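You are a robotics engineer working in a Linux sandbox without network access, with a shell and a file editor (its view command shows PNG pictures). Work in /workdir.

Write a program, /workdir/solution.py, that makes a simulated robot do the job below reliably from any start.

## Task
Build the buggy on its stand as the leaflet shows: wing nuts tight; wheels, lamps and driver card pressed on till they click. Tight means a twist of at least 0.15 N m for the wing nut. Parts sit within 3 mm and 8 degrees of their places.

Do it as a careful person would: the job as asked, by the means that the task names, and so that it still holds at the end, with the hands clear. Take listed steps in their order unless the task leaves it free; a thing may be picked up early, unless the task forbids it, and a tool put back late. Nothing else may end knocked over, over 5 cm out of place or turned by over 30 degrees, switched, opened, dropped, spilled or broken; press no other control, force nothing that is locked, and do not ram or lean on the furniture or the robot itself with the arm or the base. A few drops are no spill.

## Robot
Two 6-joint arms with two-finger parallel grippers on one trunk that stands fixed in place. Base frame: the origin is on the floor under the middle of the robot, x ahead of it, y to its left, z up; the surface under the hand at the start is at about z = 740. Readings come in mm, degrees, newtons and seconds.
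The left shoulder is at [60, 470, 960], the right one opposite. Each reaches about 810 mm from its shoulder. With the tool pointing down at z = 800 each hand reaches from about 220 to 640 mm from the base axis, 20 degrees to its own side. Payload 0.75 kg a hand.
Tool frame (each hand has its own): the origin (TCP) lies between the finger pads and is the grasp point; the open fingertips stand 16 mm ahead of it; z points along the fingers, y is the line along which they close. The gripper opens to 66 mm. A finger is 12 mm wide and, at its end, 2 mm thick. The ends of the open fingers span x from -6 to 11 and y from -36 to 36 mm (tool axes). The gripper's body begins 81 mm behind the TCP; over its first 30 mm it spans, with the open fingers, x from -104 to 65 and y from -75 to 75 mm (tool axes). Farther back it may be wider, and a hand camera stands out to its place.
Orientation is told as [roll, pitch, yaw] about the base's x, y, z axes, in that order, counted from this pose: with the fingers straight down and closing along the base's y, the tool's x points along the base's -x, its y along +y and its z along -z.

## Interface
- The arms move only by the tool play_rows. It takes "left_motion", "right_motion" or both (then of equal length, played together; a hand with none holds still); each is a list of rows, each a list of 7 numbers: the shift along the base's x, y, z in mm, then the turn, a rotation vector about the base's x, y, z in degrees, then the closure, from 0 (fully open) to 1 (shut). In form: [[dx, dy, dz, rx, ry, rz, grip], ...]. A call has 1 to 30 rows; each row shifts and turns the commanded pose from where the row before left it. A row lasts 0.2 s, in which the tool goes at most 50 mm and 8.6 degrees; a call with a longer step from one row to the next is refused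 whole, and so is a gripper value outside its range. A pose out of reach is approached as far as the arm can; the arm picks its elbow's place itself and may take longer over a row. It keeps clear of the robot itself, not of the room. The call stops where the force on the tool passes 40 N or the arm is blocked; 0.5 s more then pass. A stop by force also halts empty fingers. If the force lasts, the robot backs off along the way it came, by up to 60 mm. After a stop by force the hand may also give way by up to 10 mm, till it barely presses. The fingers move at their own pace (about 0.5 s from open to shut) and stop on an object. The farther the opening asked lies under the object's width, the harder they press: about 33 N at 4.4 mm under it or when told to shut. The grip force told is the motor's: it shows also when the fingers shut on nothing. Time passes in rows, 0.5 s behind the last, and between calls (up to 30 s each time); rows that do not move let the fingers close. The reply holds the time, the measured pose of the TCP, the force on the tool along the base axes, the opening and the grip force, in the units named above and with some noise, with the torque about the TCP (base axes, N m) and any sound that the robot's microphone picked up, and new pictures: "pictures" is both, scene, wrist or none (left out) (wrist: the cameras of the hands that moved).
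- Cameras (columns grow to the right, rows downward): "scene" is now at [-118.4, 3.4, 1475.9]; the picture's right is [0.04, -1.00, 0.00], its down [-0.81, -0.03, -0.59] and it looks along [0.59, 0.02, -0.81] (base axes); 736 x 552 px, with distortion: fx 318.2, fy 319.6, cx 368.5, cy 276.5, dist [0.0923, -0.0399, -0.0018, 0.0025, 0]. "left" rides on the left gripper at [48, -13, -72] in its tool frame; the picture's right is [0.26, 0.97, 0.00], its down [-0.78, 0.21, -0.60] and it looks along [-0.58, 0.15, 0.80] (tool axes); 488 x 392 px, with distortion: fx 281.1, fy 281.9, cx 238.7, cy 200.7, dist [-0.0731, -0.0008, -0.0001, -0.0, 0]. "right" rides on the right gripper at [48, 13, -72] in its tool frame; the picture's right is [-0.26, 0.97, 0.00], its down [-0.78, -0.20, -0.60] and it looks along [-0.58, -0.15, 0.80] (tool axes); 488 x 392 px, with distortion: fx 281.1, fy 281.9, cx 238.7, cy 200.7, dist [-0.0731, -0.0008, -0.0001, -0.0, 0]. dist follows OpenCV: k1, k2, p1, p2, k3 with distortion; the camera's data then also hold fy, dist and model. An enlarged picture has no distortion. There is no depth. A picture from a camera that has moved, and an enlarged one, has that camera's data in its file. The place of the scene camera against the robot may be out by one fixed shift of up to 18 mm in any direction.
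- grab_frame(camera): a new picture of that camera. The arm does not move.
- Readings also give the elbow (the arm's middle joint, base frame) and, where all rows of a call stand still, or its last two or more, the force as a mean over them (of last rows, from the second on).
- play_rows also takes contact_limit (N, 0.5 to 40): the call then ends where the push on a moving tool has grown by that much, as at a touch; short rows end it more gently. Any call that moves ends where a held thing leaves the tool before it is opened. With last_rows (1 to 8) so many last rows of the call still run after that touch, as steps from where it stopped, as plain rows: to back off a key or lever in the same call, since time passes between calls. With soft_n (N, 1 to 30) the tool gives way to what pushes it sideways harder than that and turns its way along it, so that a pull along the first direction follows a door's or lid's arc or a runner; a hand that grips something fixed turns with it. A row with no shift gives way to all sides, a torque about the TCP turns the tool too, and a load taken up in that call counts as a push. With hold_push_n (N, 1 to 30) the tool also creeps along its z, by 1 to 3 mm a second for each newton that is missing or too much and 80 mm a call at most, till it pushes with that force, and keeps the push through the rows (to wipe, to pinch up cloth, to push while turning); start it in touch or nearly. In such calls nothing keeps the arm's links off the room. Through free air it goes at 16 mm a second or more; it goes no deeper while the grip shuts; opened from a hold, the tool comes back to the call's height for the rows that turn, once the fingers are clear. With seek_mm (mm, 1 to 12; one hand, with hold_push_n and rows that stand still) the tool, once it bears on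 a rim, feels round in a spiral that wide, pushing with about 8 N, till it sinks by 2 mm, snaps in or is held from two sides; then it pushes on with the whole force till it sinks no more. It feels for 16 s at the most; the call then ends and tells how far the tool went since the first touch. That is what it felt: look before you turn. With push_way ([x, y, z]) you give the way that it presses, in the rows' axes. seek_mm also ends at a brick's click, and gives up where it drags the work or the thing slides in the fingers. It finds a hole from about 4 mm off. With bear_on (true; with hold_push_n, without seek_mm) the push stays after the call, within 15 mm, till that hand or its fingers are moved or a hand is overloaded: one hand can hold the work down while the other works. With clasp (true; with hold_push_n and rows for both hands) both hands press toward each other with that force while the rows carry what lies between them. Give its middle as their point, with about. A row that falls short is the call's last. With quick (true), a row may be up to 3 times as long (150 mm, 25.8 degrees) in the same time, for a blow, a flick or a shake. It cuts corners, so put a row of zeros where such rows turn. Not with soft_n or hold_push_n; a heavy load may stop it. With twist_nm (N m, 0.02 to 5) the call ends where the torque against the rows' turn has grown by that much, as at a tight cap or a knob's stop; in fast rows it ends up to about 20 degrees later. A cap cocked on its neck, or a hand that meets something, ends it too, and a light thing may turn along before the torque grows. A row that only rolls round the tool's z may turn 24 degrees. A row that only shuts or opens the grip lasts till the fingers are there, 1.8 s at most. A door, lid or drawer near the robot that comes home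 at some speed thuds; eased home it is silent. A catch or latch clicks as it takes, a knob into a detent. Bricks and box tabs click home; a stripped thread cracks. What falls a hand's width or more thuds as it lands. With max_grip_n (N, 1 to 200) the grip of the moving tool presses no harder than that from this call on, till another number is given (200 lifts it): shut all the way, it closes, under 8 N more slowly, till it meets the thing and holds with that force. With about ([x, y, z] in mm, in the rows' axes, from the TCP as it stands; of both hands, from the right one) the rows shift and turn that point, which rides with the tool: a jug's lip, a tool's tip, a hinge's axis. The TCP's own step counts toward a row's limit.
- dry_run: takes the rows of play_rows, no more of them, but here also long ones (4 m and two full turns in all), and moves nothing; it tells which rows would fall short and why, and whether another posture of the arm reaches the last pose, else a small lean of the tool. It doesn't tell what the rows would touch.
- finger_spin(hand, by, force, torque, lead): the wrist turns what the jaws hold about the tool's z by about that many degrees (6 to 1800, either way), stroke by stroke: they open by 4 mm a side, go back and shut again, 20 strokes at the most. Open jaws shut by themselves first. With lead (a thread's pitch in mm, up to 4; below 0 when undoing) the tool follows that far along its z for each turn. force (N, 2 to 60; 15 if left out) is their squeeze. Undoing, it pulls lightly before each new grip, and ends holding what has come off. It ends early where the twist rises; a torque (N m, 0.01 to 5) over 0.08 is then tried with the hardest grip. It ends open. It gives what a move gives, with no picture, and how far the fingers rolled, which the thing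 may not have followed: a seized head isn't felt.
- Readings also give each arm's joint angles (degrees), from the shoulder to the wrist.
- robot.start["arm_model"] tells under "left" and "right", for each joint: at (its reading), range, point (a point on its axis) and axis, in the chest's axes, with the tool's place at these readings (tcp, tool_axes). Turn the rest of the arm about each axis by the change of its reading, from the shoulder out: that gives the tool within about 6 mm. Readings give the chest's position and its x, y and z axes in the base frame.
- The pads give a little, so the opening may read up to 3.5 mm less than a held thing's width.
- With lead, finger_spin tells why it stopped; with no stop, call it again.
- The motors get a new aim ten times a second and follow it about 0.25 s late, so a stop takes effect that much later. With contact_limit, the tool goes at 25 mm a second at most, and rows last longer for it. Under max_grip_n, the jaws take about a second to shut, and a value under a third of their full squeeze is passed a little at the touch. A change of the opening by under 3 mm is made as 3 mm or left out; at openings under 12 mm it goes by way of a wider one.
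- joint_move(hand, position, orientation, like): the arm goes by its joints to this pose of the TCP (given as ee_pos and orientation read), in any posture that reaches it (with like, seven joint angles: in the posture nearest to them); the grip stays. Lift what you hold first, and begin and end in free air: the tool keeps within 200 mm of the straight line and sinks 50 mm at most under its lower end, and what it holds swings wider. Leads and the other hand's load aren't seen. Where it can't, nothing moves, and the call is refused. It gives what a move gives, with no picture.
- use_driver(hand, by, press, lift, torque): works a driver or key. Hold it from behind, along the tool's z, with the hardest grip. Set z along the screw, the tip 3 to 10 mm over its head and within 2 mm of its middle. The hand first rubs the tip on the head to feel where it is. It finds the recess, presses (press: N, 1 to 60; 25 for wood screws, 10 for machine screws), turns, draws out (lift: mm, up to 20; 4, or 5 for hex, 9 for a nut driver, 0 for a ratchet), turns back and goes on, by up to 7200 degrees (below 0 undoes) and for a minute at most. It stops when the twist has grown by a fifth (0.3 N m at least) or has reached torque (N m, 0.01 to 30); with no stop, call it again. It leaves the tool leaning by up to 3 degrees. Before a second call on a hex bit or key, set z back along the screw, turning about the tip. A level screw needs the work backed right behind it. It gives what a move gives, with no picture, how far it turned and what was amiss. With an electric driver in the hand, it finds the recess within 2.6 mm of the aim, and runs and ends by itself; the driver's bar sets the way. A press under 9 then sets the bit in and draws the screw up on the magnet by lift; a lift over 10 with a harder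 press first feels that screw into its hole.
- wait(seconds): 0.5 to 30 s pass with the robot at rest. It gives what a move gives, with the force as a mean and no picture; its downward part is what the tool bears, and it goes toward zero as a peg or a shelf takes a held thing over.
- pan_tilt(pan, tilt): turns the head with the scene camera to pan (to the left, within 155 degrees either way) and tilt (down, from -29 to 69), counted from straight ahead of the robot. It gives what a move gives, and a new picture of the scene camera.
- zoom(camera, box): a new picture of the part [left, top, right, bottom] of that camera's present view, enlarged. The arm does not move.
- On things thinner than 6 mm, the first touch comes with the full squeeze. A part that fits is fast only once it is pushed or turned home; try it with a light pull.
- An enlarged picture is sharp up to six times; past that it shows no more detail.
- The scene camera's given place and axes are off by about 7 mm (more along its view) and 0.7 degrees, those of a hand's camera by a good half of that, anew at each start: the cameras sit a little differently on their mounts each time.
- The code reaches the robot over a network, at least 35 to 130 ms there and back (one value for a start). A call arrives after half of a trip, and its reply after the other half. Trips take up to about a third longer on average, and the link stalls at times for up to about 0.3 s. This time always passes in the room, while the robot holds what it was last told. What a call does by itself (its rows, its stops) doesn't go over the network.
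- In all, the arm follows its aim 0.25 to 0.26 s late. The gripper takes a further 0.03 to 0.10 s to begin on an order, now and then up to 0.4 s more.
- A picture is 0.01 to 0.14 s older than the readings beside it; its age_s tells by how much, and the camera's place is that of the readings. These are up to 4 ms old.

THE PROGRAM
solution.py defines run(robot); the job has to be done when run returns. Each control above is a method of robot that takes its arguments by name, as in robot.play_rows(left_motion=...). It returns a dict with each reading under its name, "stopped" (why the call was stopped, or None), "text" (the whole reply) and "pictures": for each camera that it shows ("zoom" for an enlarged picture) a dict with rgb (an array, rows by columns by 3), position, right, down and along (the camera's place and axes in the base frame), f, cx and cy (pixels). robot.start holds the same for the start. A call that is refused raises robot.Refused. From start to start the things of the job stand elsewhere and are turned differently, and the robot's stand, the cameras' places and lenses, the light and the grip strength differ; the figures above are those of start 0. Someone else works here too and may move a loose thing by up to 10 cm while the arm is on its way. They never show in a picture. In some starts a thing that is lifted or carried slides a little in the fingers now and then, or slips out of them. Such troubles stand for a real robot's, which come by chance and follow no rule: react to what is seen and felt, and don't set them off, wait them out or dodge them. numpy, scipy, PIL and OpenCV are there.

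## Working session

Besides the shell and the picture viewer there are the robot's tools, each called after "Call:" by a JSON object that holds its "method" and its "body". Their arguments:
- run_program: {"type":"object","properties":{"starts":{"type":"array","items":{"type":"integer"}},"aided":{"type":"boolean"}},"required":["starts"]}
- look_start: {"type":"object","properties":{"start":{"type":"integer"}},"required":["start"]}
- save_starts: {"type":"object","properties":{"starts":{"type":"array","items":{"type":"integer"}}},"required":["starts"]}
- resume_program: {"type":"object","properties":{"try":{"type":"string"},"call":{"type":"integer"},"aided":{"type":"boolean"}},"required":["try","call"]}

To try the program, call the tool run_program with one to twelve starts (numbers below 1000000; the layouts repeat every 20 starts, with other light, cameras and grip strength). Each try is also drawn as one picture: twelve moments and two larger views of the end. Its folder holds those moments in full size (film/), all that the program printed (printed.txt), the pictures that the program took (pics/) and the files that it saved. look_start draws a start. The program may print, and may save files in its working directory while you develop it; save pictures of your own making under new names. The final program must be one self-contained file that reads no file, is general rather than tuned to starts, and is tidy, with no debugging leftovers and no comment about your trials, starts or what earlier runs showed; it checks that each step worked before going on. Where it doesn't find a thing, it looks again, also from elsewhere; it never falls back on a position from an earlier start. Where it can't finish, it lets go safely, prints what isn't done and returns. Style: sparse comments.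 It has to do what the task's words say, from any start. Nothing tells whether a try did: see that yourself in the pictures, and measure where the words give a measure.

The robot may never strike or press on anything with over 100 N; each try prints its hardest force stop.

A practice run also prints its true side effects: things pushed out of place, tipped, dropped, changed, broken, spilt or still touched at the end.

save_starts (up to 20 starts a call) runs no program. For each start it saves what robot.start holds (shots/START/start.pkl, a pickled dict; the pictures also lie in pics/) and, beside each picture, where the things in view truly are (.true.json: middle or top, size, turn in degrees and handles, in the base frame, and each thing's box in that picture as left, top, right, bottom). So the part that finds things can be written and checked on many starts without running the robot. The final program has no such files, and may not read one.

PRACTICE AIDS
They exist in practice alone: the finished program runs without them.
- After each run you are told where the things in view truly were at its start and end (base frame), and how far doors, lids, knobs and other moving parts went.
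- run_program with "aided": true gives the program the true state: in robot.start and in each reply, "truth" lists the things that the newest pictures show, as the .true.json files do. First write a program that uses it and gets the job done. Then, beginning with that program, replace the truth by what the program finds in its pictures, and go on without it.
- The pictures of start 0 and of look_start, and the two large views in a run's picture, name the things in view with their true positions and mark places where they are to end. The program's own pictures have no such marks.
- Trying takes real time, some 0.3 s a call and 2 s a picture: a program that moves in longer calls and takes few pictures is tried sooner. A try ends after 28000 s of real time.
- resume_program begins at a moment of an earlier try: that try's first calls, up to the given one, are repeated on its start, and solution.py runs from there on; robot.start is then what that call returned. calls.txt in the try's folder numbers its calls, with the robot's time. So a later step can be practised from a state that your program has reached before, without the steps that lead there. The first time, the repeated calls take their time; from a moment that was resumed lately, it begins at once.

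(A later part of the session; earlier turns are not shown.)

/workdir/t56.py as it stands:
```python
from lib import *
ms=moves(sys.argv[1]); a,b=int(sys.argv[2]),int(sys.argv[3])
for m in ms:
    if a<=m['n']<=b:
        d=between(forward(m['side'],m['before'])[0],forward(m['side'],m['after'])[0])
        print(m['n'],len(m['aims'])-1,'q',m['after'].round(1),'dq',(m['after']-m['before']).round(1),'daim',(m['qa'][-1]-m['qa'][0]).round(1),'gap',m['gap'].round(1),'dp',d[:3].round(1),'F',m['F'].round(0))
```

```bash
cd /workdir; cat src/83_board.py src/90_main.py; awk '$1>=880' runs/047_start47/log.txt | grep -vE " (look|load|chassis|part|PLACED) " | cut -c1-200 | tail -50
```

```text
# ---------------------------------------------------------------- the board

def handhold(cell, shift):
    """The arm and the stance with which to pinch the post in front of the stand, and carry it by that shift."""
    things, found = cell.obstacles(), []
    for arm in cell.arms:
        for lean in range(22, 62, 4):
            for roll in (0, 180):
                R = about_y(-lean) @ DOWN @ about_z(roll)
                T = pose(vec(-86.2 - 5 * math.cos(lean * RAD), 0, 9) - R @ TIP, R)
                hold, end = stance(arm, T, 40, [], things, spare=HELD), shifted(T, shift)
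                if hold and all(hand_room(U, 56, things[-1:], 0, 20) > 12 for U in (end, shifted(T, -X * 20))):
                    hold.back = unit(Z * 0.7 - X)
                    cost = hold.cost + float(strain(arm, T, HELD) + strain(arm, end, HELD)) + ((lean - 40) / 15) ** 2
                    found += [(cost, arm, hold)] * bool(np.isfinite(cost))
    if not found:
        raise Trouble('there is no way to take hold of the stand')
    return min(found, key=lambda f: f[0])[1:]


def haul(arm, shift):
    """Moves a hand that takes the board along. Returns how far it went."""
    start, opening = arm.tool, arm.opening
    arm.glide(shifted(start, shift * 0.03), shifted(start, shift), pace=4, free=False)
    for _ in range(4):
        short = (shift - (arm.tool - start)[:3, 3]) * (1, 1, 0)
        dev.note('slid', between(start, arm.tool), 'w', arm.opening, 'F', arm.force)  #dev
        if short @ unit(shift) < 8 or arm.opening < opening - 4 or arm.creep(*np.outer(np.arange(1, 7) / 6, short), free=False):
            break
    arm.send([forward(arm.side, arm.q + arm.play.lead(arm.q))[0]], free=False)
    return (arm.tool - start)[:3, 3] * (1, 1, 0)


def pull(cell, shift):
    """Draws the board over the table."""
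    arm, hold = handhold(cell, shift)
    dev.note('slide', shift, arm.name, hold.room, 'lean', angle(hold.T[:3, 2], -Z), hold.opening, hold.back)  #dev
    arm.closure = 1 - hold.opening / WIDE
    arm.travel(shifted(hold.T, hold.back * 28 + Z * 8))
    arm.look()
    arm.glide(shifted(hold.T, hold.back * 22), shifted(hold.T, hold.back * 9))
    arm.look()
    arm.glide(shifted(hold.T, hold.back * 1.5), pace=4)
    if arm.settle(hold.T, hold.back) < 4:
        arm.grip(0)
    dev.note('hold off', between(hold.T, arm.tool), 'w', arm.opening)  #dev
    gone = haul(arm, shift) if 35 < arm.opening < 43 else np.zeros(3)
    held = 35 < arm.opening < 43
    let_go(arm, hold)
    cell.slid(gone * held)
    if not held:
        raise Trouble('the stand was not held')


def wanted_shift(cell):
    """How the board has to slide for both arms to work at the rear of the chassis."""
    x, y = apply(cell.arms[0].board @ ON_STAND, (55, 0, 0))[:2]
    aside = np.clip(np.clip(y, -110, 110) - y, -22 + cell.table[1, 3], 22 + cell.table[1, 3])
    off = min(abs(y + aside), 130)
    easy = 60 + min(math.sqrt(712 ** 2 - (470 + off) ** 2), math.sqrt(625 ** 2 - (470 - off) ** 2))
    return vec(np.clip(max(easy, 472) - x, cell.table[0, 3] - 140, 0), aside, 0)


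def in_the_way(part):
    """Whether the board would push a part along, or might shed it, as it is drawn near."""
    x, y = part.centre[:2]
    points = apply(part.T, part.kind.shape.points)
    beside = abs(y) > MAT[1] and abs(points[:, 1]).min() < MAT[1] + 10 and x < 100
    ahead = x < 14 - MAT[0] or x < 0 and points[:, 2].min() < -2
    return not part.seat and (beside or ahead and abs(points[:, 1]).min() < MAT[1] + 10)


def draw_near(cell):
    """Draws the board toward the robot where the chassis is out of easy reach."""
    for _ in range(3):
        shift = wanted_shift(cell)
        if norm(shift) < 32:
            return
        for part in filter(in_the_way, cell.parts):
            leg = make_plan(cell, part, None)
            if leg or part.centre[0] < -MAT[0]:
                put_aside(cell, pick(cell, part, None, leg).arm)
        pull(cell, shift)
        cell.survey()
        for arm in cell.arms:
            cell.orient(arm)
        cell.sweep()


def put_back(cell):
    """Pushes the board back to near where it lay."""
    for _ in range(3):
        shift = cell.table[:3, 3].copy()
        if norm(shift) < 32 or shift[0] < 12:
            return
        shift[1] = np.clip(shift[1], -0.35 * shift[0], 0.35 * shift[0])
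        thumb = Thumb(cell, cell.arms, [vec(-92.5, 0, 8)], X)
        thumb.come()
        gone = haul(thumb.arm, shift)
        thumb.T = thumb.arm.tool
        thumb.leave()
        cell.slid(gone)
        cell.overview()
# ---------------------------------------------------------------- the job

def lay_aside(cell, part, worth=np.inf):
    """Moves a part to a free spot, if taking it costs less than `worth`. Returns whether it did."""
    leg = make_plan(cell, part, None)
    if not leg or leg.take.cost >= worth:
        return False
    put_aside(cell, pick(cell, part, None, leg).arm)
    return True


def make_room(cell, part, take=None):
    """Lays a loose part aside that is next to this one, or that crowds the fingers at `take`. Returns whether it did."""
    others = [p for p in cell.parts if not p.seat and p is not part and norm(p.centre - part.centre) < 70]
    if take:
        others = [p for p in others if p.kind is not MAST and hand_room(take.T, take.opening, [(p.kind.shape, p.T)]) < 2]
    others.sort(key=lambda p: (p.kind is MAST, norm(p.centre - part.centre)))
    return any(lay_aside(cell, other, take.cost if take else np.inf) for other in others)


def choose(cell, seat):
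    """The part to fetch for a seat, and the first leg of its way."""
    if not cell.loose(seat.kind):
        cell.sweep()
    goal = (cell.chassis @ seat.T)[:3, 3]
    for effort in range(3):
        for part in sorted(cell.loose(seat.kind), key=lambda p: norm(p.centre - goal)):
            if effort == 1 and not inspect(cell, cell.arms, part):
                raise Trouble(f'the {part.kind.name} is not where it was')
            if effort == 2 or sum(norm(apply(T, TIP) - part.centre) < 40 for _, T in cell.failures) > 1:
                make_room(cell, part)
            leg = make_plan(cell, part, seat)
            if make_room(cell, part, leg.take) if leg else (effort or cell.perched(part)) and lay_aside(cell, part):
                leg = make_plan(cell, part, seat)
            if leg:
                return part, leg
    raise Trouble(f'no {seat.kind.name} is to be had')


def mount(cell, seat):
    """Brings a part into a seat. Returns the arm that did."""
    part, leg = choose(cell, seat)
    for _ in range(5):
        begun = pick(cell, part, seat, leg)
        arm, leg = begun.arm, make_plan(cell, part, seat, begun.arm)
        if leg and leg.last:
            insert(cell, arm, seat, leg)
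            return arm
        if begun.last or not leg:
            cell.failures.append((arm, begun.leave.T))
        if leg:
            set_down(cell, arm, leg.to, leg.leave)
        else:
            put_aside(cell, arm)
        leg = make_plan(cell, part, seat)
    raise Trouble(f'the {part.kind.name} cannot be held as its seat demands')


def fasten(cell, arm, seat):
    """Sees that the part in a seat is all the way home, and clicked or tight."""
    for _ in range(3):
        if seat.kind is WHEEL:
            arm = seat_chassis(cell, arm)
        out = examine(cell, arm, seat)
        if seat.kind is NUT:
            seat.part.T = shifted(nearest_goal(NUT, cell.chassis @ seat.T, seat.part.T), Z * out)
            return Spanner(cell, seat).tighten()
        if seat.fast if seat.click else out < HOME:
            return
        arm = (press_wheel if seat.kind is WHEEL else press_home)(cell, seat, out)
    raise Trouble(f'the {seat.name} does not go home')


def clear_hands(cell):
    for arm in cell.arms:
        arm.rise()
    for arm in cell.arms:
        if arm.part:
            put_aside(cell, arm)


def persist(cell, step, tries):
    """Does a step; after any trouble clears the hands, looks at the board anew and tries again."""
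    for attempt in range(tries):
        try:
            if attempt and cell.bearings:
                clear_hands(cell)
                cell.survey()
            step()
            return True
        except (Trouble, ValueError) as trouble:
            print('trouble:', trouble)
            dev.note('TROUBLE', trouble)  #dev
    return False


def begin(cell):
    if not cell.parts:
        cell.survey()
        for arm in cell.arms:
            arm.calibrate(cell.robot.start)
    for arm in cell.arms[::-1]:
        cell.orient(arm)
    cell.sweep()
    dev.checkpoint(cell, 'start')  #dev
    if any(map(cell.lacking, KINDS)):
        raise Trouble('not all parts are found')


def fill(cell, seat):
    arm = cell.arms[0] if seat.part else mount(cell, seat)
    dev.checkpoint(cell, 'in ' + seat.name)  #dev
    fasten(cell, arm, seat)


def withdraw(cell):
    clear_hands(cell)
    put_back(cell)
    for arm in cell.arms:
        arm.park()


def run(robot):
    if dev.run(robot, globals()): return  #dev
    cell = Cell(robot)
    todo = list(cell.seats)
    persist(cell, lambda: begin(cell), 3)
    if cell.bearings:
        persist(cell, lambda: draw_near(cell), 5)
        while todo and persist(cell, lambda: fill(cell, todo[0]), 8):
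            todo.pop(0)
        persist(cell, lambda: withdraw(cell), 3)
    print('not done: ' + ', '.join(seat.name for seat in todo) if todo else 'the buggy is built')
913 1406s    glide aside [-0.6 -2.8 0.0] h [2.9 2.8] turn [-0.3 0.3 0.2] F [-14.5 -15.4 2.9]
914 1406s    creep aside [0.1 -1.1 0.0] h [1.5 1.3] turn [-0.4 0.3 0.2] F [-14.0 -15.7 2.5]
915 1407s    stroke aside [0.3 -0.0 0.0] h [-0.1 -0.2] turn [-0.3 0.1 0.2] F [-13.5 -15.1 4.6]
916 1409s    glide aside [1.1 -4.2 0.0] h [2.1 2.0] turn [-0.3 0.2 0.9] F [-12.7 -15.5 3.0]
917 1409s    seen aside [1.7 -4.9 0.0] h [2.2 1.9] turn [-0.6 0.1 1.2] F [-12.7 -15.5 3.0]
918 1410s    stroke aside [1.6 0.5 0.0] h [0.0 -0.2] turn [-0.4 0.0 1.2] F [-13.2 -15.6 4.5]
919 1412s    glide aside [-0.1 -1.7 0.0] h [2.4 2.4] turn [-0.1 -0.2 2.7] F [-3.4 -4.0 1.8]
920 1413s    creep aside [-1.4 -0.8 0.0] h [2.4 2.4] turn [-0.1 -0.2 2.8] F [-4.6 -5.3 2.2]
921 1414s    creep aside [-1.6 -0.6 0.0] h [1.1 1.0] turn [-0.2 -0.2 2.9] F [-9.8 -11.7 2.7]
922 1414s    stroke aside [-1.4 -0.5 0.0] h [-4.0 -4.2] turn [-0.3 -0.0 2.9] F [-13.7 -16.1 3.5]
923 1414s    seen aside [-1.4 -0.3 0.0] h [-4.0 -4.2] turn [-0.4 0.4 2.2] F [-13.7 -16.1 3.5]
925 1416s    seen aside [0.2 0.3 0.0] h [-8.9 -8.8] turn [0.2 -1.5 1.5] F [-0.7 -1.6 4.0]
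925 1416s ENTERED battery 4
925 1416s CHECKPOINT entered real 2308
927 1419s CHECKPOINT in battery real 2312
930 1422s leg flag mast right 4.84 True lean 62.29 open 24 [-0.8 0.5 0.5]
938 1439s pinch off [0.7 0.4 0.1 -0.5 0.1 0.4]
939 1440s width 6.50 8
944 1454s    seen aside [4.2 1.3 0.0] h [26.8] turn [0.3 -0.3 0.7] F [-3.6 -4.6 2.6]
945 1456s    glide aside [-0.8 -3.8 0.0] h [1.2] turn [-0.2 0.4 0.0] F [-9.3 -8.4 6.6]
946 1456s    seen aside [0.1 -3.7 0.0] h [2.0] turn [-0.1 0.4 0.2] F [-9.3 -8.4 6.6]
947 1457s    stroke aside [0.1 0.4 0.0] h [-3.3] turn [-0.1 0.1 0.4] F [-9.6 -9.1 5.0]
948 1457s    seen aside [0.1 0.1 0.0] h [-3.5] turn [-0.2 0.0 0.5] F [-9.6 -9.1 5.0]
950 1458s    seen aside [0.1 -0.0 0.0] h [-12.6] turn [-0.3 -0.0 0.4] F [2.3 2.3 3.9]
952 1460s    seen aside [0.6 0.3 0.0] h [-14.1] turn [0.2 -0.5 0.5] F [0.6 0.7 2.4]
952 1460s ENTERED flag mast 0
952 1460s CHECKPOINT entered real 2376
954 1463s CHECKPOINT in flag mast real 2380
955 1463s thumb left 1.50 [-93.9 0.0 8.0] lean 25.00
959 1474s key left hand out of reach, approached as far as the arm can row 1 (row 1: the arm would meet the robot's body; short by 8.0 mm and 1.0 degre
968 1484s thumb off [-25.2 -1.1 27.9 0.7 0.7 -0.0]
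969 1488s slid [40.4 -7.3 27.5 0.8 0.8 -0.2] w 0.00 F [-3.3 6.4 2.0]
970 1490s slid [65.4 -8.3 27.8 0.6 0.9 -0.3] w 0.00 F [-5.0 7.7 0.9]
972 1492s BOARD SLID [40.4 -11.2 0.4 0.0 0.0 0.0]
977 1498s BOARD SLID [-35.7 15.2 -0.4 0.0 0.0 0.2]
977 1498s thumb left 1.43 [-93.9 0.0 8.0] lean 25.00
989 1519s thumb off [-22.4 -1.5 25.5 0.7 0.5 0.2]
990 1524s slid [36.7 -11.9 24.0 0.9 0.6 -0.1] w 0.00 F [-3.5 7.5 1.9]
991 1525s slid [60.8 -11.9 24.0 0.8 0.7 -0.1] w 0.00 F [-4.7 7.5 2.1]
993 1528s BOARD SLID [39.5 -13.8 0.4 0.0 0.0 0.0]
998 1533s BOARD SLID [-39.5 13.8 -0.3 -0.0 -0.0 -0.0]
998 1533s thumb left 1.43 [-93.9 0.0 8.0] lean 25.00
1002 1542s TROUBLE joint_move was refused: it found no way there; nothing moved
1009 1550s survey [] LACKING []
1009 1550s thumb left 1.43 [-93.9 0.0 8.0] lean 25.00
1015 1559s thumb off [-0.2 -1.3 1.1 -0.0 0.1 -0.4]
1016 1563s slid [41.7 -20.7 -2.8 0.2 1.1 -1.6] w 0.00 F [-13.8 8.5 5.0]
1017 1565s slid [61.5 -13.8 -2.3 -0.0 1.1 -1.9] w 0.00 F [-10.9 2.6 2.2]
1019 1568s BOARD SLID [61.7 -11.8 0.5 0.0 0.0 0.0]
1024 1573s BOARD SLID [-0.4 15.5 0.4 -0.0 -0.0 1.5]
```

```bash
cd /workdir; awk '$1>=953' runs/047_start47/log.txt | cut -c1-260 | head -60; ./r t56.py 047_start47 954 1016 | cut -c1-200; grep -h "meet the robot" runs/0[34]*/log.txt | cut -c1-150 | wc -l;  grep -l "meet the robot" runs/0[34]*/log.txt
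```

```text
954 1463s CHECKPOINT in flag mast real 2380
955 1463s look right [0.2 0.3 0.2 -0.2 0.1 -0.1] [0.5 0.5 0.5 0.1 0.1 0.1] 0.68 207.75 0
955 1463s chassis [0.0 0.4 -0.1 -0.0 0.0 1.2] 0.53 101.27
955 1463s PLACED flag mast [-0.2 -0.1 0.8 -0.1 -0.1 -0.7] out 0.84 0.61 126.04
955 1463s thumb left 1.50 [-93.9 0.0 8.0] lean 25.00
958 1473s look left [-1.0 -0.3 0.3 0.1 0.2 0.1] [0.6 0.6 0.5 0.2 0.2 0.2] 0.59 113.91 0
959 1474s key left hand out of reach, approached as far as the arm can row 1 (row 1: the arm would meet the robot's body; short by 8.0 mm and 1.0 degre
960 1474s look left [-0.2 0.0 0.2 -0.0 -0.0 0.0] [0.2 0.3 0.2 0.1 0.1 0.1] 0.64 110.47 0
968 1484s thumb off [-25.2 -1.1 27.9 0.7 0.7 -0.0]
969 1488s slid [40.4 -7.3 27.5 0.8 0.8 -0.2] w 0.00 F [-3.3 6.4 2.0]
970 1490s slid [65.4 -8.3 27.8 0.6 0.9 -0.3] w 0.00 F [-5.0 7.7 0.9]
972 1492s BOARD SLID [40.4 -11.2 0.4 0.0 0.0 0.0]
977 1498s BOARD SLID [-35.7 15.2 -0.4 0.0 0.0 0.2]
977 1498s thumb left 1.43 [-93.9 0.0 8.0] lean 25.00
979 1504s look left [3.6 3.5 0.5 0.0 0.1 0.2] [4.3 5.0 0.5 0.2 0.2 0.9] 0.55 127.90 0
981 1507s look left [-0.2 -0.1 0.1 0.0 0.1 0.1] [0.3 0.4 0.3 0.1 0.1 0.1] 0.63 129.02 0
989 1519s thumb off [-22.4 -1.5 25.5 0.7 0.5 0.2]
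990 1524s slid [36.7 -11.9 24.0 0.9 0.6 -0.1] w 0.00 F [-3.5 7.5 1.9]
991 1525s slid [60.8 -11.9 24.0 0.8 0.7 -0.1] w 0.00 F [-4.7 7.5 2.1]
993 1528s BOARD SLID [39.5 -13.8 0.4 0.0 0.0 0.0]
998 1533s BOARD SLID [-39.5 13.8 -0.3 -0.0 -0.0 -0.0]
998 1533s thumb left 1.43 [-93.9 0.0 8.0] lean 25.00
1000 1539s look left [0.1 0.2 0.9 -0.0 0.1 -0.1] [4.3 5.0 0.5 0.2 0.2 0.9] 0.62 137.74 0
1002 1542s TROUBLE joint_move was refused: it found no way there; nothing moved
1009 1550s survey [] LACKING []
1009 1550s thumb left 1.43 [-93.9 0.0 8.0] lean 25.00
1011 1555s look left [0.2 -0.3 0.7 0.0 0.0 0.2] [0.8 0.8 0.5 0.2 0.2 0.2] 0.62 101.83 0
1013 1557s look left [0.2 -0.2 -0.1 0.0 -0.0 -0.0] [0.3 0.3 0.3 0.1 0.1 0.1] 0.50 96.50 0
1015 1559s thumb off [-0.2 -1.3 1.1 -0.0 0.1 -0.4]
1016 1563s slid [41.7 -20.7 -2.8 0.2 1.1 -1.6] w 0.00 F [-13.8 8.5 5.0]
1017 1565s slid [61.5 -13.8 -2.3 -0.0 1.1 -1.9] w 0.00 F [-10.9 2.6 2.2]
1019 1568s BOARD SLID [61.7 -11.8 0.5 0.0 0.0 0.0]
1024 1573s BOARD SLID [-0.4 15.5 0.4 -0.0 -0.0 1.5]
954 4 q [48.5 53.4 65.1 76.5 13.9 95.4] dq [ -0.7  -7.   12.1  20.1  -1.3 -21.1] daim [ -1.2  -8.4  12.3  20.4  -1.1 -21.3] gap [-0.3 -2.5  0.   0.9  0.1 -0.9] dp [-12.7 -22.6  11.9] F [ 9. 10. -8.]
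956 24 q [ -4.5 -16.8 113.2   0.   83.3  -4.4] dq [-53.  -70.3  48.1 -76.5  69.4 -99.8] daim [-52.7 -67.8  47.8 -77.6  69.4 -98.8] gap [-0.  -0.  -0.3 -0.2  0.1  0.1] dp [-163.3 -580.1  186.3] F [1. 2
957 19 q [ 70.   29.9 108.8 -39.5  39.1  13. ] dq [ 74.5  46.5  -3.8 -39.5 -44.8  17.1] daim [ 74.6  46.6  -4.1 -39.4 -44.5  17. ] gap [ 0.1 -0.1 -0.5  0.1 -0.1  0.1] dp [ -46.6 -396.5 -248.8] F [-0. 
959 5 q [ 70.   29.9 108.8 -39.6  39.1  13. ] dq [ 0.  0.  0. -0. -0.  0.] daim [-1.8  2.4 -0.6 -1.8 -2.1  1.1] gap [-1.7  2.3 -1.1 -1.8 -2.1  1.1] dp [ 0.  -0.  -0.1] F [0. 2. 3.]
961 6 q [ 70.5  29.8 108.8 -38.7  40.2  12.7] dq [ 0.5 -0.1 -0.   0.9  1.1 -0.3] daim [-0.6  0.2 -0.4 -0.1 -0.1 -0.2] gap [-2.8  2.6 -1.5 -2.8 -3.3  1.3] dp [-4.4  1.7  0.3] F [ 2. -2. -6.]
962 3 q [ 70.7  28.9 108.7 -37.9  40.7  12. ] dq [ 0.3 -0.8 -0.1  0.8  0.6 -0.6] daim [-0.1  0.1 -0.1  0.  -0.  -0.2] gap [-3.2  3.5 -1.5 -3.5 -3.9  1.7] dp [-1.9 -1.9  6.1] F [-3.  5. -0.]
963 3 q [ 70.6  28.3 108.9 -37.7  40.5  11.8] dq [-0.1 -0.7  0.2  0.2 -0.2 -0.3] daim [-0.  0. -0.  0.  0. -0.] gap [-3.1  4.2 -1.7 -3.7 -3.7  2. ] dp [ 0.5 -1.1  4.2] F [-2.  4.  3.]
964 3 q [ 70.5  28.5 108.7 -37.5  40.7  11.7] dq [-0.1  0.3 -0.1  0.1  0.2 -0.1] daim [-0.  0. -0.  0.  0. -0.] gap [-3.   3.9 -1.5 -3.9 -3.8  2.1] dp [ 0.4  0.9 -1.6] F [-3.  6.  3.]
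965 3 q [ 70.6  28.6 108.8 -37.9  40.4  11.9] dq [ 0.   0.   0.1 -0.3 -0.3  0.2] daim [-0.  0. -0.  0. -0. -0.] gap [-3.1  3.9 -1.7 -3.5 -3.5  1.8] dp [ 0.  -0.6 -0.5] F [-2.  4.  2.]
966 3 q [ 71.5  28.3 108.9 -37.3  41.4  12.1] dq [ 1.  -0.2  0.   0.5  1.   0.2] daim [-0.  0.  0.  0. -0. -0.] gap [-4.   4.2 -1.7 -4.1 -4.5  1.7] dp [-6.7 -0.4  1.4] F [ 3. -5. -1.]
967 4 q [ 71.3  27.7 109.4 -36.9  41.6  11.6] dq [-0.2 -0.6  0.5  0.4  0.2 -0.5] daim [-0.  0. -0.  0.  0. -0.] gap [-3.8  4.8 -2.2 -4.5 -4.7  2.2] dp [0.3 3.4 2.3] F [-3.  6.  4.]
968 1 q [ 70.9  27.8 108.9 -36.9  41.5  11.1] dq [-0.4  0.1 -0.5 -0.  -0.1 -0.4] daim [-0.5  0.1 -0.3  0.1 -0.1 -0.6] gap [-3.9  4.8 -2.  -4.4 -4.7  2.1] dp [ 3.3 -1.7  0.9] F [-3.  6.  3.]
969 18 q [ 65.8  27.4 102.2 -32.   45.9  -0.4] dq [ -5.2  -0.5  -6.7   4.9   4.3 -11.5] daim [ -4.7  -0.6  -7.    6.3   4.6 -12.7] gap [-3.5  4.7 -2.3 -2.9 -4.5  0.9] dp [41.  -6.1 27.9] F [-3.  6.  2
970 6 q [ 62.7  28.9  99.4 -31.2  45.6  -4.3] dq [-3.   1.5 -2.9  0.8 -0.2 -3.9] daim [-3.   1.6 -3.2  1.1  0.  -4.2] gap [-3.5  4.8 -2.6 -2.5 -4.2  0.6] dp [25.1 -0.2  0.5] F [-5.  8.  1.]
971 1 q [ 66.1  25.2  99.4 -29.4  50.7  -4.4] dq [ 3.3 -3.6  0.1  1.8  5.  -0.1] daim [ 3.3 -5.4  2.   2.5  4.3 -0.6] gap [-3.5  3.1 -0.7 -1.9 -5.   0.1] dp [-25.4  -5.   26.5] F [ 3. -8. -3.]
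972 5 q [ 71.4  19.   99.1 -26.8  59.1  -4.1] dq [ 5.4 -6.3 -0.3  2.6  8.4  0.3] daim [ 5.6 -7.1  0.3  2.8  7.8  0.2] gap [-3.2  2.3 -0.1 -1.7 -5.6  0. ] dp [-41.8  -3.8  47.3] F [-0.  0. -4.]
973 18 q [ -4.6 -21.7 111.6   0.4  90.2  -5.2] dq [-76.  -40.7  12.5  27.2  31.2  -1.1] daim [-72.9 -37.6  13.6  28.6  29.9  -0.4] gap [-0.1  5.3  1.  -0.3 -6.8  0.7] dp [ 30.6 407.9 161.8] F [ 1. -1.
978 20 q [ 72.5  24.8 109.4 -35.7  43.8  10.7] dq [ 77.1  46.5  -2.2 -36.1 -46.4  15.9] daim [ 73.6  46.1  -4.  -39.7 -44.7  17.2] gap [-3.6  4.9 -0.8 -4.  -5.2  2. ] dp [ -39.9 -394.3 -244.5] F [ 0. 
980 11 q [ 72.1  27.9 108.9 -36.6  42.1  12. ] dq [-0.4  3.1 -0.5 -0.9 -1.8  1.3] daim [-0.9  2.9 -1.3 -1.4 -1.6  1.1] gap [-4.1  4.7 -1.6 -4.4 -5.   1.8] dp [  2.4  -0.7 -20. ] F [-3.  6.  3.]
982 11 q [ 71.5  27.7 108.6 -37.   41.5  11.2] dq [-0.6 -0.2 -0.3 -0.4 -0.5 -0.8] daim [-0.6  0.2 -0.3 -0.3 -0.2 -0. ] gap [-4.   5.2 -1.6 -4.3 -4.7  2.5] dp [ 5.5 -2.   2.7] F [-0. -1.  4.]
983 4 q [ 71.1  27.6 108.8 -36.6  41.6  10.8] dq [-0.3 -0.1  0.2  0.4  0.1 -0.4] daim [-0.2  0.1 -0.1  0.  -0.  -0.2] gap [-3.9  5.3 -2.  -4.7 -4.8  2.8] dp [ 1.   2.9 -0.7] F [-2.  3.  4.]
984 4 q [ 71.   27.9 108.7 -36.5  41.9  10.7] dq [-0.1  0.3 -0.1  0.1  0.2 -0.1] daim [-0.   0.1 -0.  -0.  -0.  -0. ] gap [-3.8  5.1 -1.9 -4.9 -5.   2.9] dp [ 0.5  1.2 -1.8] F [-3.  6.  4.]
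985 4 q [ 71.1  28.2 108.5 -36.5  41.9  10.7] dq [ 0.1  0.2 -0.1 -0.   0.  -0. ] daim [-0.   0.1 -0.  -0.  -0.  -0. ] gap [-3.9  5.  -1.8 -4.9 -5.1  2.9] dp [-0.3 -0.6 -0.9] F [-3.  6.  3.]
986 4 q [ 71.2  28.4 108.3 -37.2  41.6  11.3] dq [ 0.1  0.2 -0.2 -0.7 -0.3  0.6] daim [-0.   0.1 -0.  -0.  -0.  -0. ] gap [-4.1  4.8 -1.6 -4.2 -4.8  2.3] dp [ 0.9 -2.2 -0.4] F [-2.  3.  4.]
987 4 q [ 71.   28.2 108.7 -36.9  41.7  11.2] dq [-0.2 -0.2  0.3  0.3  0.  -0.1] daim [-0.   0.1 -0.  -0.  -0.  -0. ] gap [-3.9  5.1 -2.  -4.5 -4.9  2.4] dp [-0.   2.4  0.2] F [-3.  5.  3.]
988 3 q [ 71.   28.5 108.4 -37.   41.7  11.2] dq [ 0.   0.3 -0.3 -0.1  0.1 -0. ] daim [-0.   0.1 -0.  -0.  -0.  -0. ] gap [-4.   4.9 -1.7 -4.3 -5.   2.4] dp [ 0.6 -1.  -0.9] F [-3.  6.  3.]
989 1 q [ 70.5  28.5 108.3 -37.1  41.5  11.1] dq [-0.5  0.  -0.  -0.1 -0.3 -0. ] daim [-0.5  0.1 -0.3  0.1 -0.1 -0.6] gap [-4.   5.  -2.  -4.2 -4.8  1.8] dp [ 3.3  0.8 -0.2] F [-2.  4.  2.]
990 17 q [ 66.2  29.  100.9 -32.6  46.1   0.7] dq [ -4.3   0.5  -7.4   4.6   4.7 -10.4] daim [ -4.2   0.4  -7.9   6.2   5.  -11.9] gap [-3.8  4.9 -2.5 -2.5 -4.4  0.4] dp [ 37.6 -10.8  24.3] F [-4.  8.
991 6 q [ 63.3  30.3  98.3 -31.9  45.9  -2.9] dq [-3.   1.4 -2.6  0.6 -0.2 -3.6] daim [-2.9  1.5 -2.9  1.  -0.  -3.9] gap [-3.8  4.9 -2.8 -2.1 -4.3  0. ] dp [24.3  0.8  0.2] F [-5.  8.  2.]
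992 1 q [ 66.1  27.5  98.2 -30.1  50.5  -3.2] dq [ 2.8 -2.8 -0.1  1.8  4.5 -0.2] daim [ 3.2 -4.7  1.8  1.9  4.  -0. ] gap [-3.4  3.1 -0.9 -2.  -4.8  0.2] dp [-21.8  -4.   21.4] F [ 4. -8. -5.]
993 5 q [ 71.3  22.   97.8 -27.8  58.7  -2.5] dq [ 5.2 -5.5 -0.5  2.3  8.3  0.7] daim [ 5.1 -6.3  0.3  2.7  7.2  0. ] gap [-3.6  2.2 -0.2 -1.6 -5.8 -0.4] dp [-40.   -4.8  43.3] F [ 1.  0. -5.]
994 18 q [ -5.5 -21.3 111.4   0.1  90.1  -5.4] dq [-76.8 -43.3  13.6  27.9  31.3  -2.9] daim [-72.9 -39.7  14.6  29.3  30.2  -1.6] gap [ 0.3  5.8  0.9 -0.2 -7.   0.9] dp [ 27.5 417.4 176.9] F [0. 2. 3
999 20 q [ 72.6  26.1 108.4 -35.5  43.9  10.9] dq [ 77.9  47.4  -3.1 -35.6 -46.1  16.1] daim [ 74.2  46.3  -4.5 -39.5 -44.4  17.3] gap [-3.6  4.7 -0.6 -4.1 -5.2  1.9] dp [ -41.8 -402.2 -248.9] F [ 1. 
1001 11 q [ 73.3  27.4 109.2 -36.1  43.   12.2] dq [ 0.7  1.3  0.9 -0.7 -0.9  1.3] daim [-1.5  2.8 -0.9 -1.6 -2.   1.1] gap [-5.8  6.2 -2.4 -5.1 -6.3  1.6] dp [ -6.4   3.5 -12.9] F [-1. -1.  4.]
1003 5 q [ 73.3  23.7 108.8 -33.4  47.1   8.9] dq [-0.  -3.7 -0.5  2.7  4.1 -3.3] daim [ 0.2 -4.9 -1.1  2.8  4.2 -4.1] gap [-0.5 -0.6 -1.7 -0.1 -0.3 -0.9] dp [-0.4  3.  27.4] F [-1. -1. -5.]
1005 18 q [ -4.8 -15.7 112.4  -0.4  83.   -4.4] dq [-77.6 -39.8   3.9  33.2  36.5 -13.2] daim [-77.8 -39.6   4.4  33.5  36.3 -13.4] gap [-0.5 -0.1 -0.5  0.2 -0.  -0.4] dp [ 74.3 398.9 205.5] F [ 1. -1
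1010 19 q [ 68.9  30.7 108.  -39.4  39.1  12.2] dq [ 73.7  46.3  -4.4 -39.  -43.9  16.6] daim [ 74.5  46.   -4.3 -39.3 -44.1  17.4] gap [ 0.3 -0.4 -0.4 -0.1 -0.2  0.4] dp [ -44.4 -398.1 -248.2] F [-1.
1012 5 q [ 68.   32.5 108.2 -40.9  36.9  13.7] dq [-0.9  1.8  0.2 -1.6 -2.2  1.6] daim [-1.2  2.1 -0.3 -1.6 -2.1  1. ] gap [ 0.  -0.1 -0.9 -0.2 -0.2 -0.2] dp [  5.    2.1 -13.7] F [-2.  6.  3.]
1014 1 q [ 67.8  32.4 107.9 -40.8  37.   12.6] dq [-0.3 -0.1 -0.3  0.1  0.1 -1.1] daim [-0.2 -1.2 -0.2 -0.2  0.1 -0.6] gap [ 0.1 -1.2 -0.8 -0.6 -0.2  0.3] dp [ 2.4 -0.7  1.8] F [-0.  0. -6.]
1015 1 q [ 67.6  32.4 107.6 -40.6  37.   12.2] dq [-0.2 -0.  -0.3  0.2 -0.1 -0.4] daim [-0.5  0.1 -0.3  0.1 -0.1 -0.6] gap [-0.2 -1.  -0.8 -0.6 -0.2  0.2] dp [ 1.6 -1.4  1. ] F [-2.  1. -4.]
1016 17 q [ 63.   37.   98.3 -35.6  38.2   0.7] dq [ -4.7   4.6  -9.3   5.    1.2 -11.5] daim [ -7.    5.4  -9.5   3.8   0.9 -11.2] gap [-2.5 -0.3 -1.  -1.7 -0.5  0.4] dp [ 43.  -19.5  -2.3] F [-14.  
1
runs/047_start47/log.txt
```

```bash
cd /workdir; cat src/75_cell.py; sed -n 1,80p src/60_plan.py
```

```text
# ---------------------------------------------------------------- the workplace

KINDS = [MOTOR, WHEEL, BAR, CARD, LAMP, MAST, BATTERY, BUMPER, NUT]


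class Cell:
    """The robot, and what is known of the things before it."""

    def __init__(self, robot):
        self.robot, self.bearings, self.chassis, self.table = robot, None, ON_STAND, np.eye(4)
        self.parts, self.seats, self.clicks = [], make_seats(), 0
        self.failures, self.ghosts, self.landmark, self.rng = [], [], None, np.random.default_rng(0)
        self.arms = [Arm(self, 'left', 1, robot.start), Arm(self, 'right', -1, robot.start)]

    def call(self, name, **args):
        try:
            reply = getattr(self.robot, name)(**args)
        except self.robot.Refused as refusal:
            dev.count(None)  #dev
            raise Trouble(f'{name} was refused: {refusal}')
        dev.count(reply)  #dev
        # A pop is a part that comes unclicked.
        heard = str(reply.get('heard'))
        self.clicks += heard.count('snap') + heard.count('click') - heard.count('pop')
        if 'left_ee_pos' in reply:
            self.reply = reply  #dev
            for arm in self.arms:
                arm.hear(reply)
                if reply['stopped']:
                    # Any stop makes both arms aim at where they are.
                    arm.aim, arm.synced, arm.braced = arm.read, False, None
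        return reply

    def other(self, arm):
        return self.arms[arm is self.arms[0]]

    def fixed(self):
        return [(BOARD, np.eye(4)), (CHASSIS, self.chassis)]

    def things(self, but=None):
        held = [but] + [arm.part for arm in self.arms]
        return self.fixed() + [(p.kind.shape, p.T) for p in self.parts if p not in held] + [(TABLE_TOP, self.table)]

    def obstacles(self, but=None):
        return self.things(but) + [(ROOM, self.table), (TRUNK, inv(self.bearings.board()))]

    def loose(self, kind):
        return [p for p in self.parts if p.kind is kind and not p.seat]

    def overview(self):
        """A sharp view of the whole board from the head, with both arms out of the way."""
        for arm in self.arms:
            if not arm.parked:
                arm.park()
        for pan, tilt in ((3, 48), (-8, 42), (12, 54)):
            pic = self.call('pan_tilt', pan=pan, tilt=tilt)['pictures']['scene']
            whole = View(pic)
            board = mat_pose(whole)
            if board is not None:
                break
        else:
            raise Trouble('the mat is not to be seen')
        rows = (-225 + np.clip(self.table[0, 3], 0, 35), -9), (215 + max(self.table[0, 3] - 50, 0), 90)
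        uv = whole.project(apply(board, [(x, y, z) for x, z in rows for y in (-560, 580)]))[0]
        lo, hi = np.maximum(uv.min(0), 0), np.minimum(uv.max(0), (whole.w, whole.h))
        size = vec(4 / 3, 1) * max(hi[1] - lo[1], (hi[0] - lo[0]) / 3.8)
        boxes = [np.r_[x, lo[1], x + size[0], min(lo[1] + size[1], whole.h)] for x in np.linspace(lo[0], hi[0] - size[0], 3)]
        view = mosaic([self.call('zoom', camera='scene', box=[int(n) for n in b])['pictures']['zoom'] for b in boxes])
        camera, view.T = view.T, inv(board) @ view.T
        for prior in (spread(6, (0.8, 0.8, 0.6)), spread(2, 0.3)):
            view.T = inv(track(view, self.fixed(), [], vec(0, 0, 0), prior, 900).M) @ view.T
        self.notice(camera @ inv(view.T))
        return view

    def notice(self, board):
        """Takes in where the head sees the board, which may have slid since it last did."""
        if self.bearings is None:
            self.bearings = Bearings(board)
        elif norm(between(self.landmark[0], board) * (1, 1, 0, 0, 0, 4)) > 4:
            dev.note('BOARD SLID', between(self.landmark[0], board))  #dev
            self.bearings.shift(board @ inv(self.landmark[0]) @ self.landmark[1])
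            behind = motion(between(np.eye(4), inv(board) @ self.landmark[0]) * (1, 1, 0, 0, 0, 1), vec(0, 0, 0))
            self.table = behind @ self.table
            for part in self.parts:
                if (abs(part.centre[:2]) > MAT).any():
                    part.T = behind @ part.T
        self.landmark = board, self.bearings.board()

    def slid(self, shift):
        self.landmark = self.landmark[0], self.bearings.board()
        self.notice(self.landmark[0] @ pose(shift))

    def lacking(self, kind):
        return sum(s.kind is kind and not s.part for s in self.seats) - len(self.loose(kind))

    def perched(self, part):
        """Whether a part is thought to lie on the chassis, where the head cannot tell it."""
        over = (abs(apply(inv(self.chassis), part.centre)[:2]) < CHASSIS.hi[:2]).all()
        return over and all(norm(part.centre - p) > 12 for kind, p in self.ghosts if kind is part.kind)

    def survey(self):
        """Finds the loose parts anew."""
        view = self.overview()
        before, self.parts = self.parts, [p for p in self.parts if p.seat or self.perched(p)]
        finder = Finder(view, self.things(), vec(0, 0, 0), 750)
        for kind in filter(self.lacking, KINDS):
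            ghosts = [p for k, p in self.ghosts if k is kind]
            found = finder.find(kind, self.lacking(kind), ghosts)
            if 0 < len(found) < self.lacking(kind):
                found += finder.find(kind, self.lacking(kind) - len(found), ghosts)
            # A part that the head does not see well may still lie where a hand saw it.
            ranked = [(p.sure, p) for p in found] + [(Part.SURE * (p.sure == 1), p) for p in before if p.kind is kind and not p.seat]
            for _, part in sorted(ranked, key=lambda r: -r[0]):
                if self.lacking(kind) and all(norm(part.centre - p) > 12 for p in ghosts + [p.centre for p in self.parts]):
                    self.parts.append(part)
        dev.note('survey', [(n, round(s, 2)) for n, s in getattr(finder, 'last', [])], 'LACKING', [k.name for k in KINDS if self.lacking(k)])  #dev
        dev.snap(view, self.things()[2:], self.fixed(), 'survey')  #dev

    def sweep(self):
        """Looks over the board with the hands' cameras for the parts that the head does not see well."""
        for part in [p for p in self.parts if not p.seat and p.sure < Part.SURE]:
            if not inspect(self, self.arms, part):
                self.parts.remove(part)
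        for arm in self.arms[::-1]:
            for x, y in ((-150, 150), (-150, 390), (60, 440), (90, 220), (-20, 300), (120, 40)):
                point = vec(x, y * arm.side, 0) + self.rng.uniform(-25, 25, 3) * (1, 1, 0)
                T = self.vantage(arm, point, 250)[0] if any(map(self.lacking, KINDS)) else None
                if T is not None:
                    arm.travel(T)
                    view = arm.look()
                    finder = Finder(view, self.things() + arm.body(), point, 190)
                    for kind in filter(self.lacking, KINDS):
                        for part in finder.find(kind, self.lacking(kind), least=0.55):
                            self.parts += [part] * follow_part(self, arm, view, part, 1, 3)
                    dev.note('sweep', point, [(n, round(s, 2)) for n, s in getattr(finder, 'last', [])])  #dev
                    dev.snap(view, self.things()[2:], self.fixed() + arm.body(), 'sweep')  #dev
        if any(map(self.lacking, KINDS)):
            self.ghosts = []

    def vantage(self, arm, point, far):
        """An easy tool pose from which the hand's camera sees a point at that distance, and its cost."""
        towards = point - inv(arm.board)[:3] @ vec(60, 470 * arm.side, 960, 1)
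        bearing, sight = math.atan2(towards[1], towards[0]) / RAD, unit(TIP + Z * 25 - arm.mount[:3, 3])
        found = []
        for yaw in (bearing, bearing - 45, bearing + 45):
            for lean in (0, 15, 30, 45, 60):
                for roll in (0, 45, -45, 90, -90, 160):
                    R = about_z(yaw) @ about_y(-lean) @ DOWN @ about_z(roll)
                    T = pose(point - R @ (arm.mount[:3, 3] + sight * far), R)
                    found.append((float(strain(arm, T)) + norm(between(arm.tool, T)[3:]) / 150, len(found), T))
        for cost, _, T in sorted(found):
            if np.isfinite(cost) and hand_room(T, WIDE, self.obstacles(), 0, 20) > 15:
                return T, cost
        return None, np.inf

    def orient(self, arm):
        """Lets an arm find its bearings by the chassis."""
        for far in (260, 200, 320):
            T = self.vantage(arm, apply(self.chassis, vec(-40, 0, 0)), far)[0]
            if T is not None:
                arm.travel(T)
                if arm.look().sure and arm.look().sure:
                    return
        raise Trouble(f'the {arm.name} hand does not see the chassis')
# ---------------------------------------------------------------- planning

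# What stands round the board: the leaflet, the cloth and the wall; and the robot's own trunk, in the base frame.
ROOM = Shape([box(200, 400, -290, 290, TABLE_Z, 320, WHITE), box(130, 400, -650, -450, TABLE_Z, 50, TEAL),
              box(-400, 500, 670, 800, TABLE_Z, 800, WHITE)])
TRUNK = Shape([box(-300, 180, -650, 650, 700, 835, DARK)] + [rod((60, 470 * s), 85, 835, 1000, DARK) for s in BOTH])
REGRASP = 5.0
# The share of the usual margins that is still asked for once a part is in the hand.
HELD = 0.3


class Grasps:
    """All the ways to pinch a kind of part: tool poses in the part's frame, widths and costs."""
    made = {}

    def __init__(self, kind):
        poses, widths, costs = [], [], []
        for point, axis, width, past in kind.pinches:
            first = unit(np.cross(axis, X if abs(axis[2]) > 0.9 else Z))
            for y in (axis, -axis):
                for R in turns(axis, 7.5):
                    R = np.array([np.cross(y, R @ first), y, R @ first]).T
                    G = pose(point - R @ (TIP - Z * past), R)
                    if hand_room(G, width + 1, [(kind.shape, np.eye(4))], HELD) > 0:
                        aside = norm(point - kind.shape.solids[0].centre) / kind.shape.radius
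                        poses.append(G)
                        widths.append(width)
                        end_on = 0 if kind.axis is None else (R[:, 2] @ kind.axis) ** 2 + 4 * (axis @ kind.axis) ** 2
                        flimsy = 1.5 * (3 - past) if kind is MAST else 4.0 * (np.abs(axis).max() < 0.99)
                        if kind is CARD and axis is Y:
                            flimsy = 1.2 * max(0, 4.5 - past * abs(R[0, 2]) - 5 * abs(R[0, 0])) ** 2
                        costs.append(2 * aside ** 2 + end_on + flimsy)
        self.G, self.width, self.cost = np.array(poses), np.array(widths), np.array(costs)

    @classmethod
    def of(cls, kind):
        if kind not in cls.made:
            cls.made[kind] = cls(kind)
        return cls.made[kind]


def strain(arm, T, spare=1.0):
    """How awkward these tool poses are for an arm: infinite where it cannot take them with so much to spare."""
    q, d = inverse(arm.side, arm.board @ T)
    sight = -(T[..., 2, :3] @ unit(TIP - LENS))
    cost = (np.maximum(d - 545, 0) / 24) ** 2 + (np.maximum(0.8 - sight, 0) / 0.2) ** 2 + 1.5 * (1 + T[..., 2, 2])
    cost += (np.maximum(25 - q[..., 4], 0) / 8) ** 2 + (np.maximum(abs(q[..., 5]) - 110, 0) / 50) ** 2
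    possible = within(q, d, np.multiply.outer(spare, vec(6, 2.5, 4, 20, 6, 17)), 603 - 6 * spare)
    return np.where(possible & (sight > 0.1), cost, np.inf)


def lowest(T, opening, spare):
    """The level of the hand's lowest corner, less its slack, for many poses."""
    parts = [(PALM.points, 0)] + [(FINGERS[s].points, s * T[:, 2, 1] * opening / 2) for s in BOTH]
    return T[:, 2, 3] + np.min([(T[:, 2, :3] @ P.T - np.outer(spare, hand_slack(P))).min(1) + aside for P, aside in parts], 0)


def cramp(room):
    """The cost of having only so much room."""
    return 0.35 * np.maximum(4 - room, 0) ** 1.5 + 2 * np.maximum(1.6 - room, 0)


class Stance:
    """A tool pose at a part, with the opening and the way by which the empty fingers come or go."""

    def __init__(self, T, opening, back, room):
        self.T, self.opening, self.back, self.cost = T, opening, back, cramp(room)
        self.room = room  #dev


def stance(arm, T, width, own, things, way=None, travel=8.0, spare=1.0):
    """The roomiest stance at tool pose T, or None. The part, held, moves `travel` against `way` from there."""
    def room(U, opening, against):
        return hand_room(U, opening, against, spare)

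    carried = shifted(T, -travel * (-Z if way is None else way))
    least = min(room(T, width + 5, things), room(carried, width + 1, things))
    if least < 0.7 * spare or not np.isfinite(strain(arm, carried, spare)):
        return None
    backs = [Z, unit(Z - T[:3, 2]), -T[:3, 2]]
```

```bash
cd /workdir; grep -h " key " runs/0[2-4]*/log.txt | grep -v "stopped in row" | grep -v "stops so far" | cut -d' ' -f3- | sed 's/[0-9.]\+/N/g' | sort | uniq -c | sort -rn | head -20; grep -n "def count" -A28 dev.py; grep -c "out of reach" runs/04*/log.txt
```

```text
     32 key heard snap
     29 key right_mean force [N, N, N]
     13 key right_mean force [-N, N, N]
      5 key right_mean force [-N, -N, N]
      5 key right joints allow a turn about the tool's z of [N, -N]
      4 key left_mean force [-N, N, N]
      4 key heard thud
      3 key right_mean force [N, N, -N]
      2 key right_mean force [N, -N, N]
      2 key left joints allow a turn about the tool's z of [N, -N]
      2 key left hand out of reach, approached as far as the arm can row N (row N: joint N at its end (N is at the shoulder); short by N mm and N
      1 key time N
      1 key text time: N
      1 key stopped None
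      1 key stopped (right hand) the held thing left the tool; the commanded pose is now the measured one
      1 key stopped (left hand) the held thing left the tool; the commanded pose is now the measured one
      1 key right_orientation [-N, N, -N]
      1 key right_moment [-N, N, -N]
      1 key right_mean force [-N, N, -N]
      1 key right_joint angles [-N, -N, N, N, -N, N, -N]
14:def count(r):
15-    global N,T
16-    N+=1
17-    if r and 'time' in r:
18-        T=r['time']
19-        if r.get('stopped'): note('STOP',r['stopped'][:200])
20-        s=[v for k,v in r.items() if 'sound' in k or 'hear' in k or 'micro' in k]
21-        if s: note('SOUND',s)
22-        for k in r:
23-            if k not in KEYS: KEYS.add(k); note('key',k,str(r[k])[:80]) if len(KEYS)>26 else 0
24-KEYS=set()
25-def move(arm,before,piece,free,opt):
26-    pickle.dump(dict(n=N,side=arm.side,before=before,aims=np.array(piece),after=arm.q,free=free,opt=opt,lead=arm.play.lead(arm.q),band=arm.play.band.copy(),held=bool(arm.part),F=arm.force,M=arm.moment),open('moves.pkl','ab'))
27-def snap(v,movers,others,tag):
28-    if not LIVE or not CFG.get('snap',1): return
29-    os.makedirs('dbg',exist_ok=True)
30-    pickle.dump(dict(T=v.T,movers=[(name(s),T) for s,T in movers],others=[(name(s),T) for s,T in others],f=v.f,c=v.c,png=cv2.imencode('.jpg',v.rgb[...,::-1],[1,97])[1]),open('dbg/%04d_%s.pkl'%(N,tag),'wb'))
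31-def name(s):
32-    for k,o in G.items():
33-        if o is s: return k
34-        if getattr(o,'shape',None) is s and hasattr(o,'pinches'): return k+'.shape'
35-    for k in (1,-1):
36-        if G['FINGERS'][k] is s: return 'FINGERS[%d]'%k
37-class P(pickle.Pickler):
38-    def persistent_id(s,o):
39-        if o is s.robot: return 'robot'
40-        if isinstance(o,type) or type(o).__name__ in('Kind','Shape'):
41-            for k,v in G.items():
42-                if v is o and (not isinstance(o,type) or o.__module__==G['Cell'].__module__): return k
runs/040_start11/log.txt:0
runs/040_start26/log.txt:0
runs/040_start40/log.txt:0
runs/040_start43/log.txt:0
runs/043_start45/log.txt:0
runs/044_start48/log.txt:0
runs/045_start50/log.txt:0
runs/045_start52/log.txt:0
runs/045_start54/log.txt:0
runs/045_start63/log.txt:0
runs/046_start55/log.txt:0
runs/046_start56/log.txt:0
runs/046_start70/log.txt:0
runs/046_start83/log.txt:0
runs/047_start47/log.txt:1
runs/047_start57/log.txt:0
runs/047_start59/log.txt:0
runs/047_start98/log.txt:0
```

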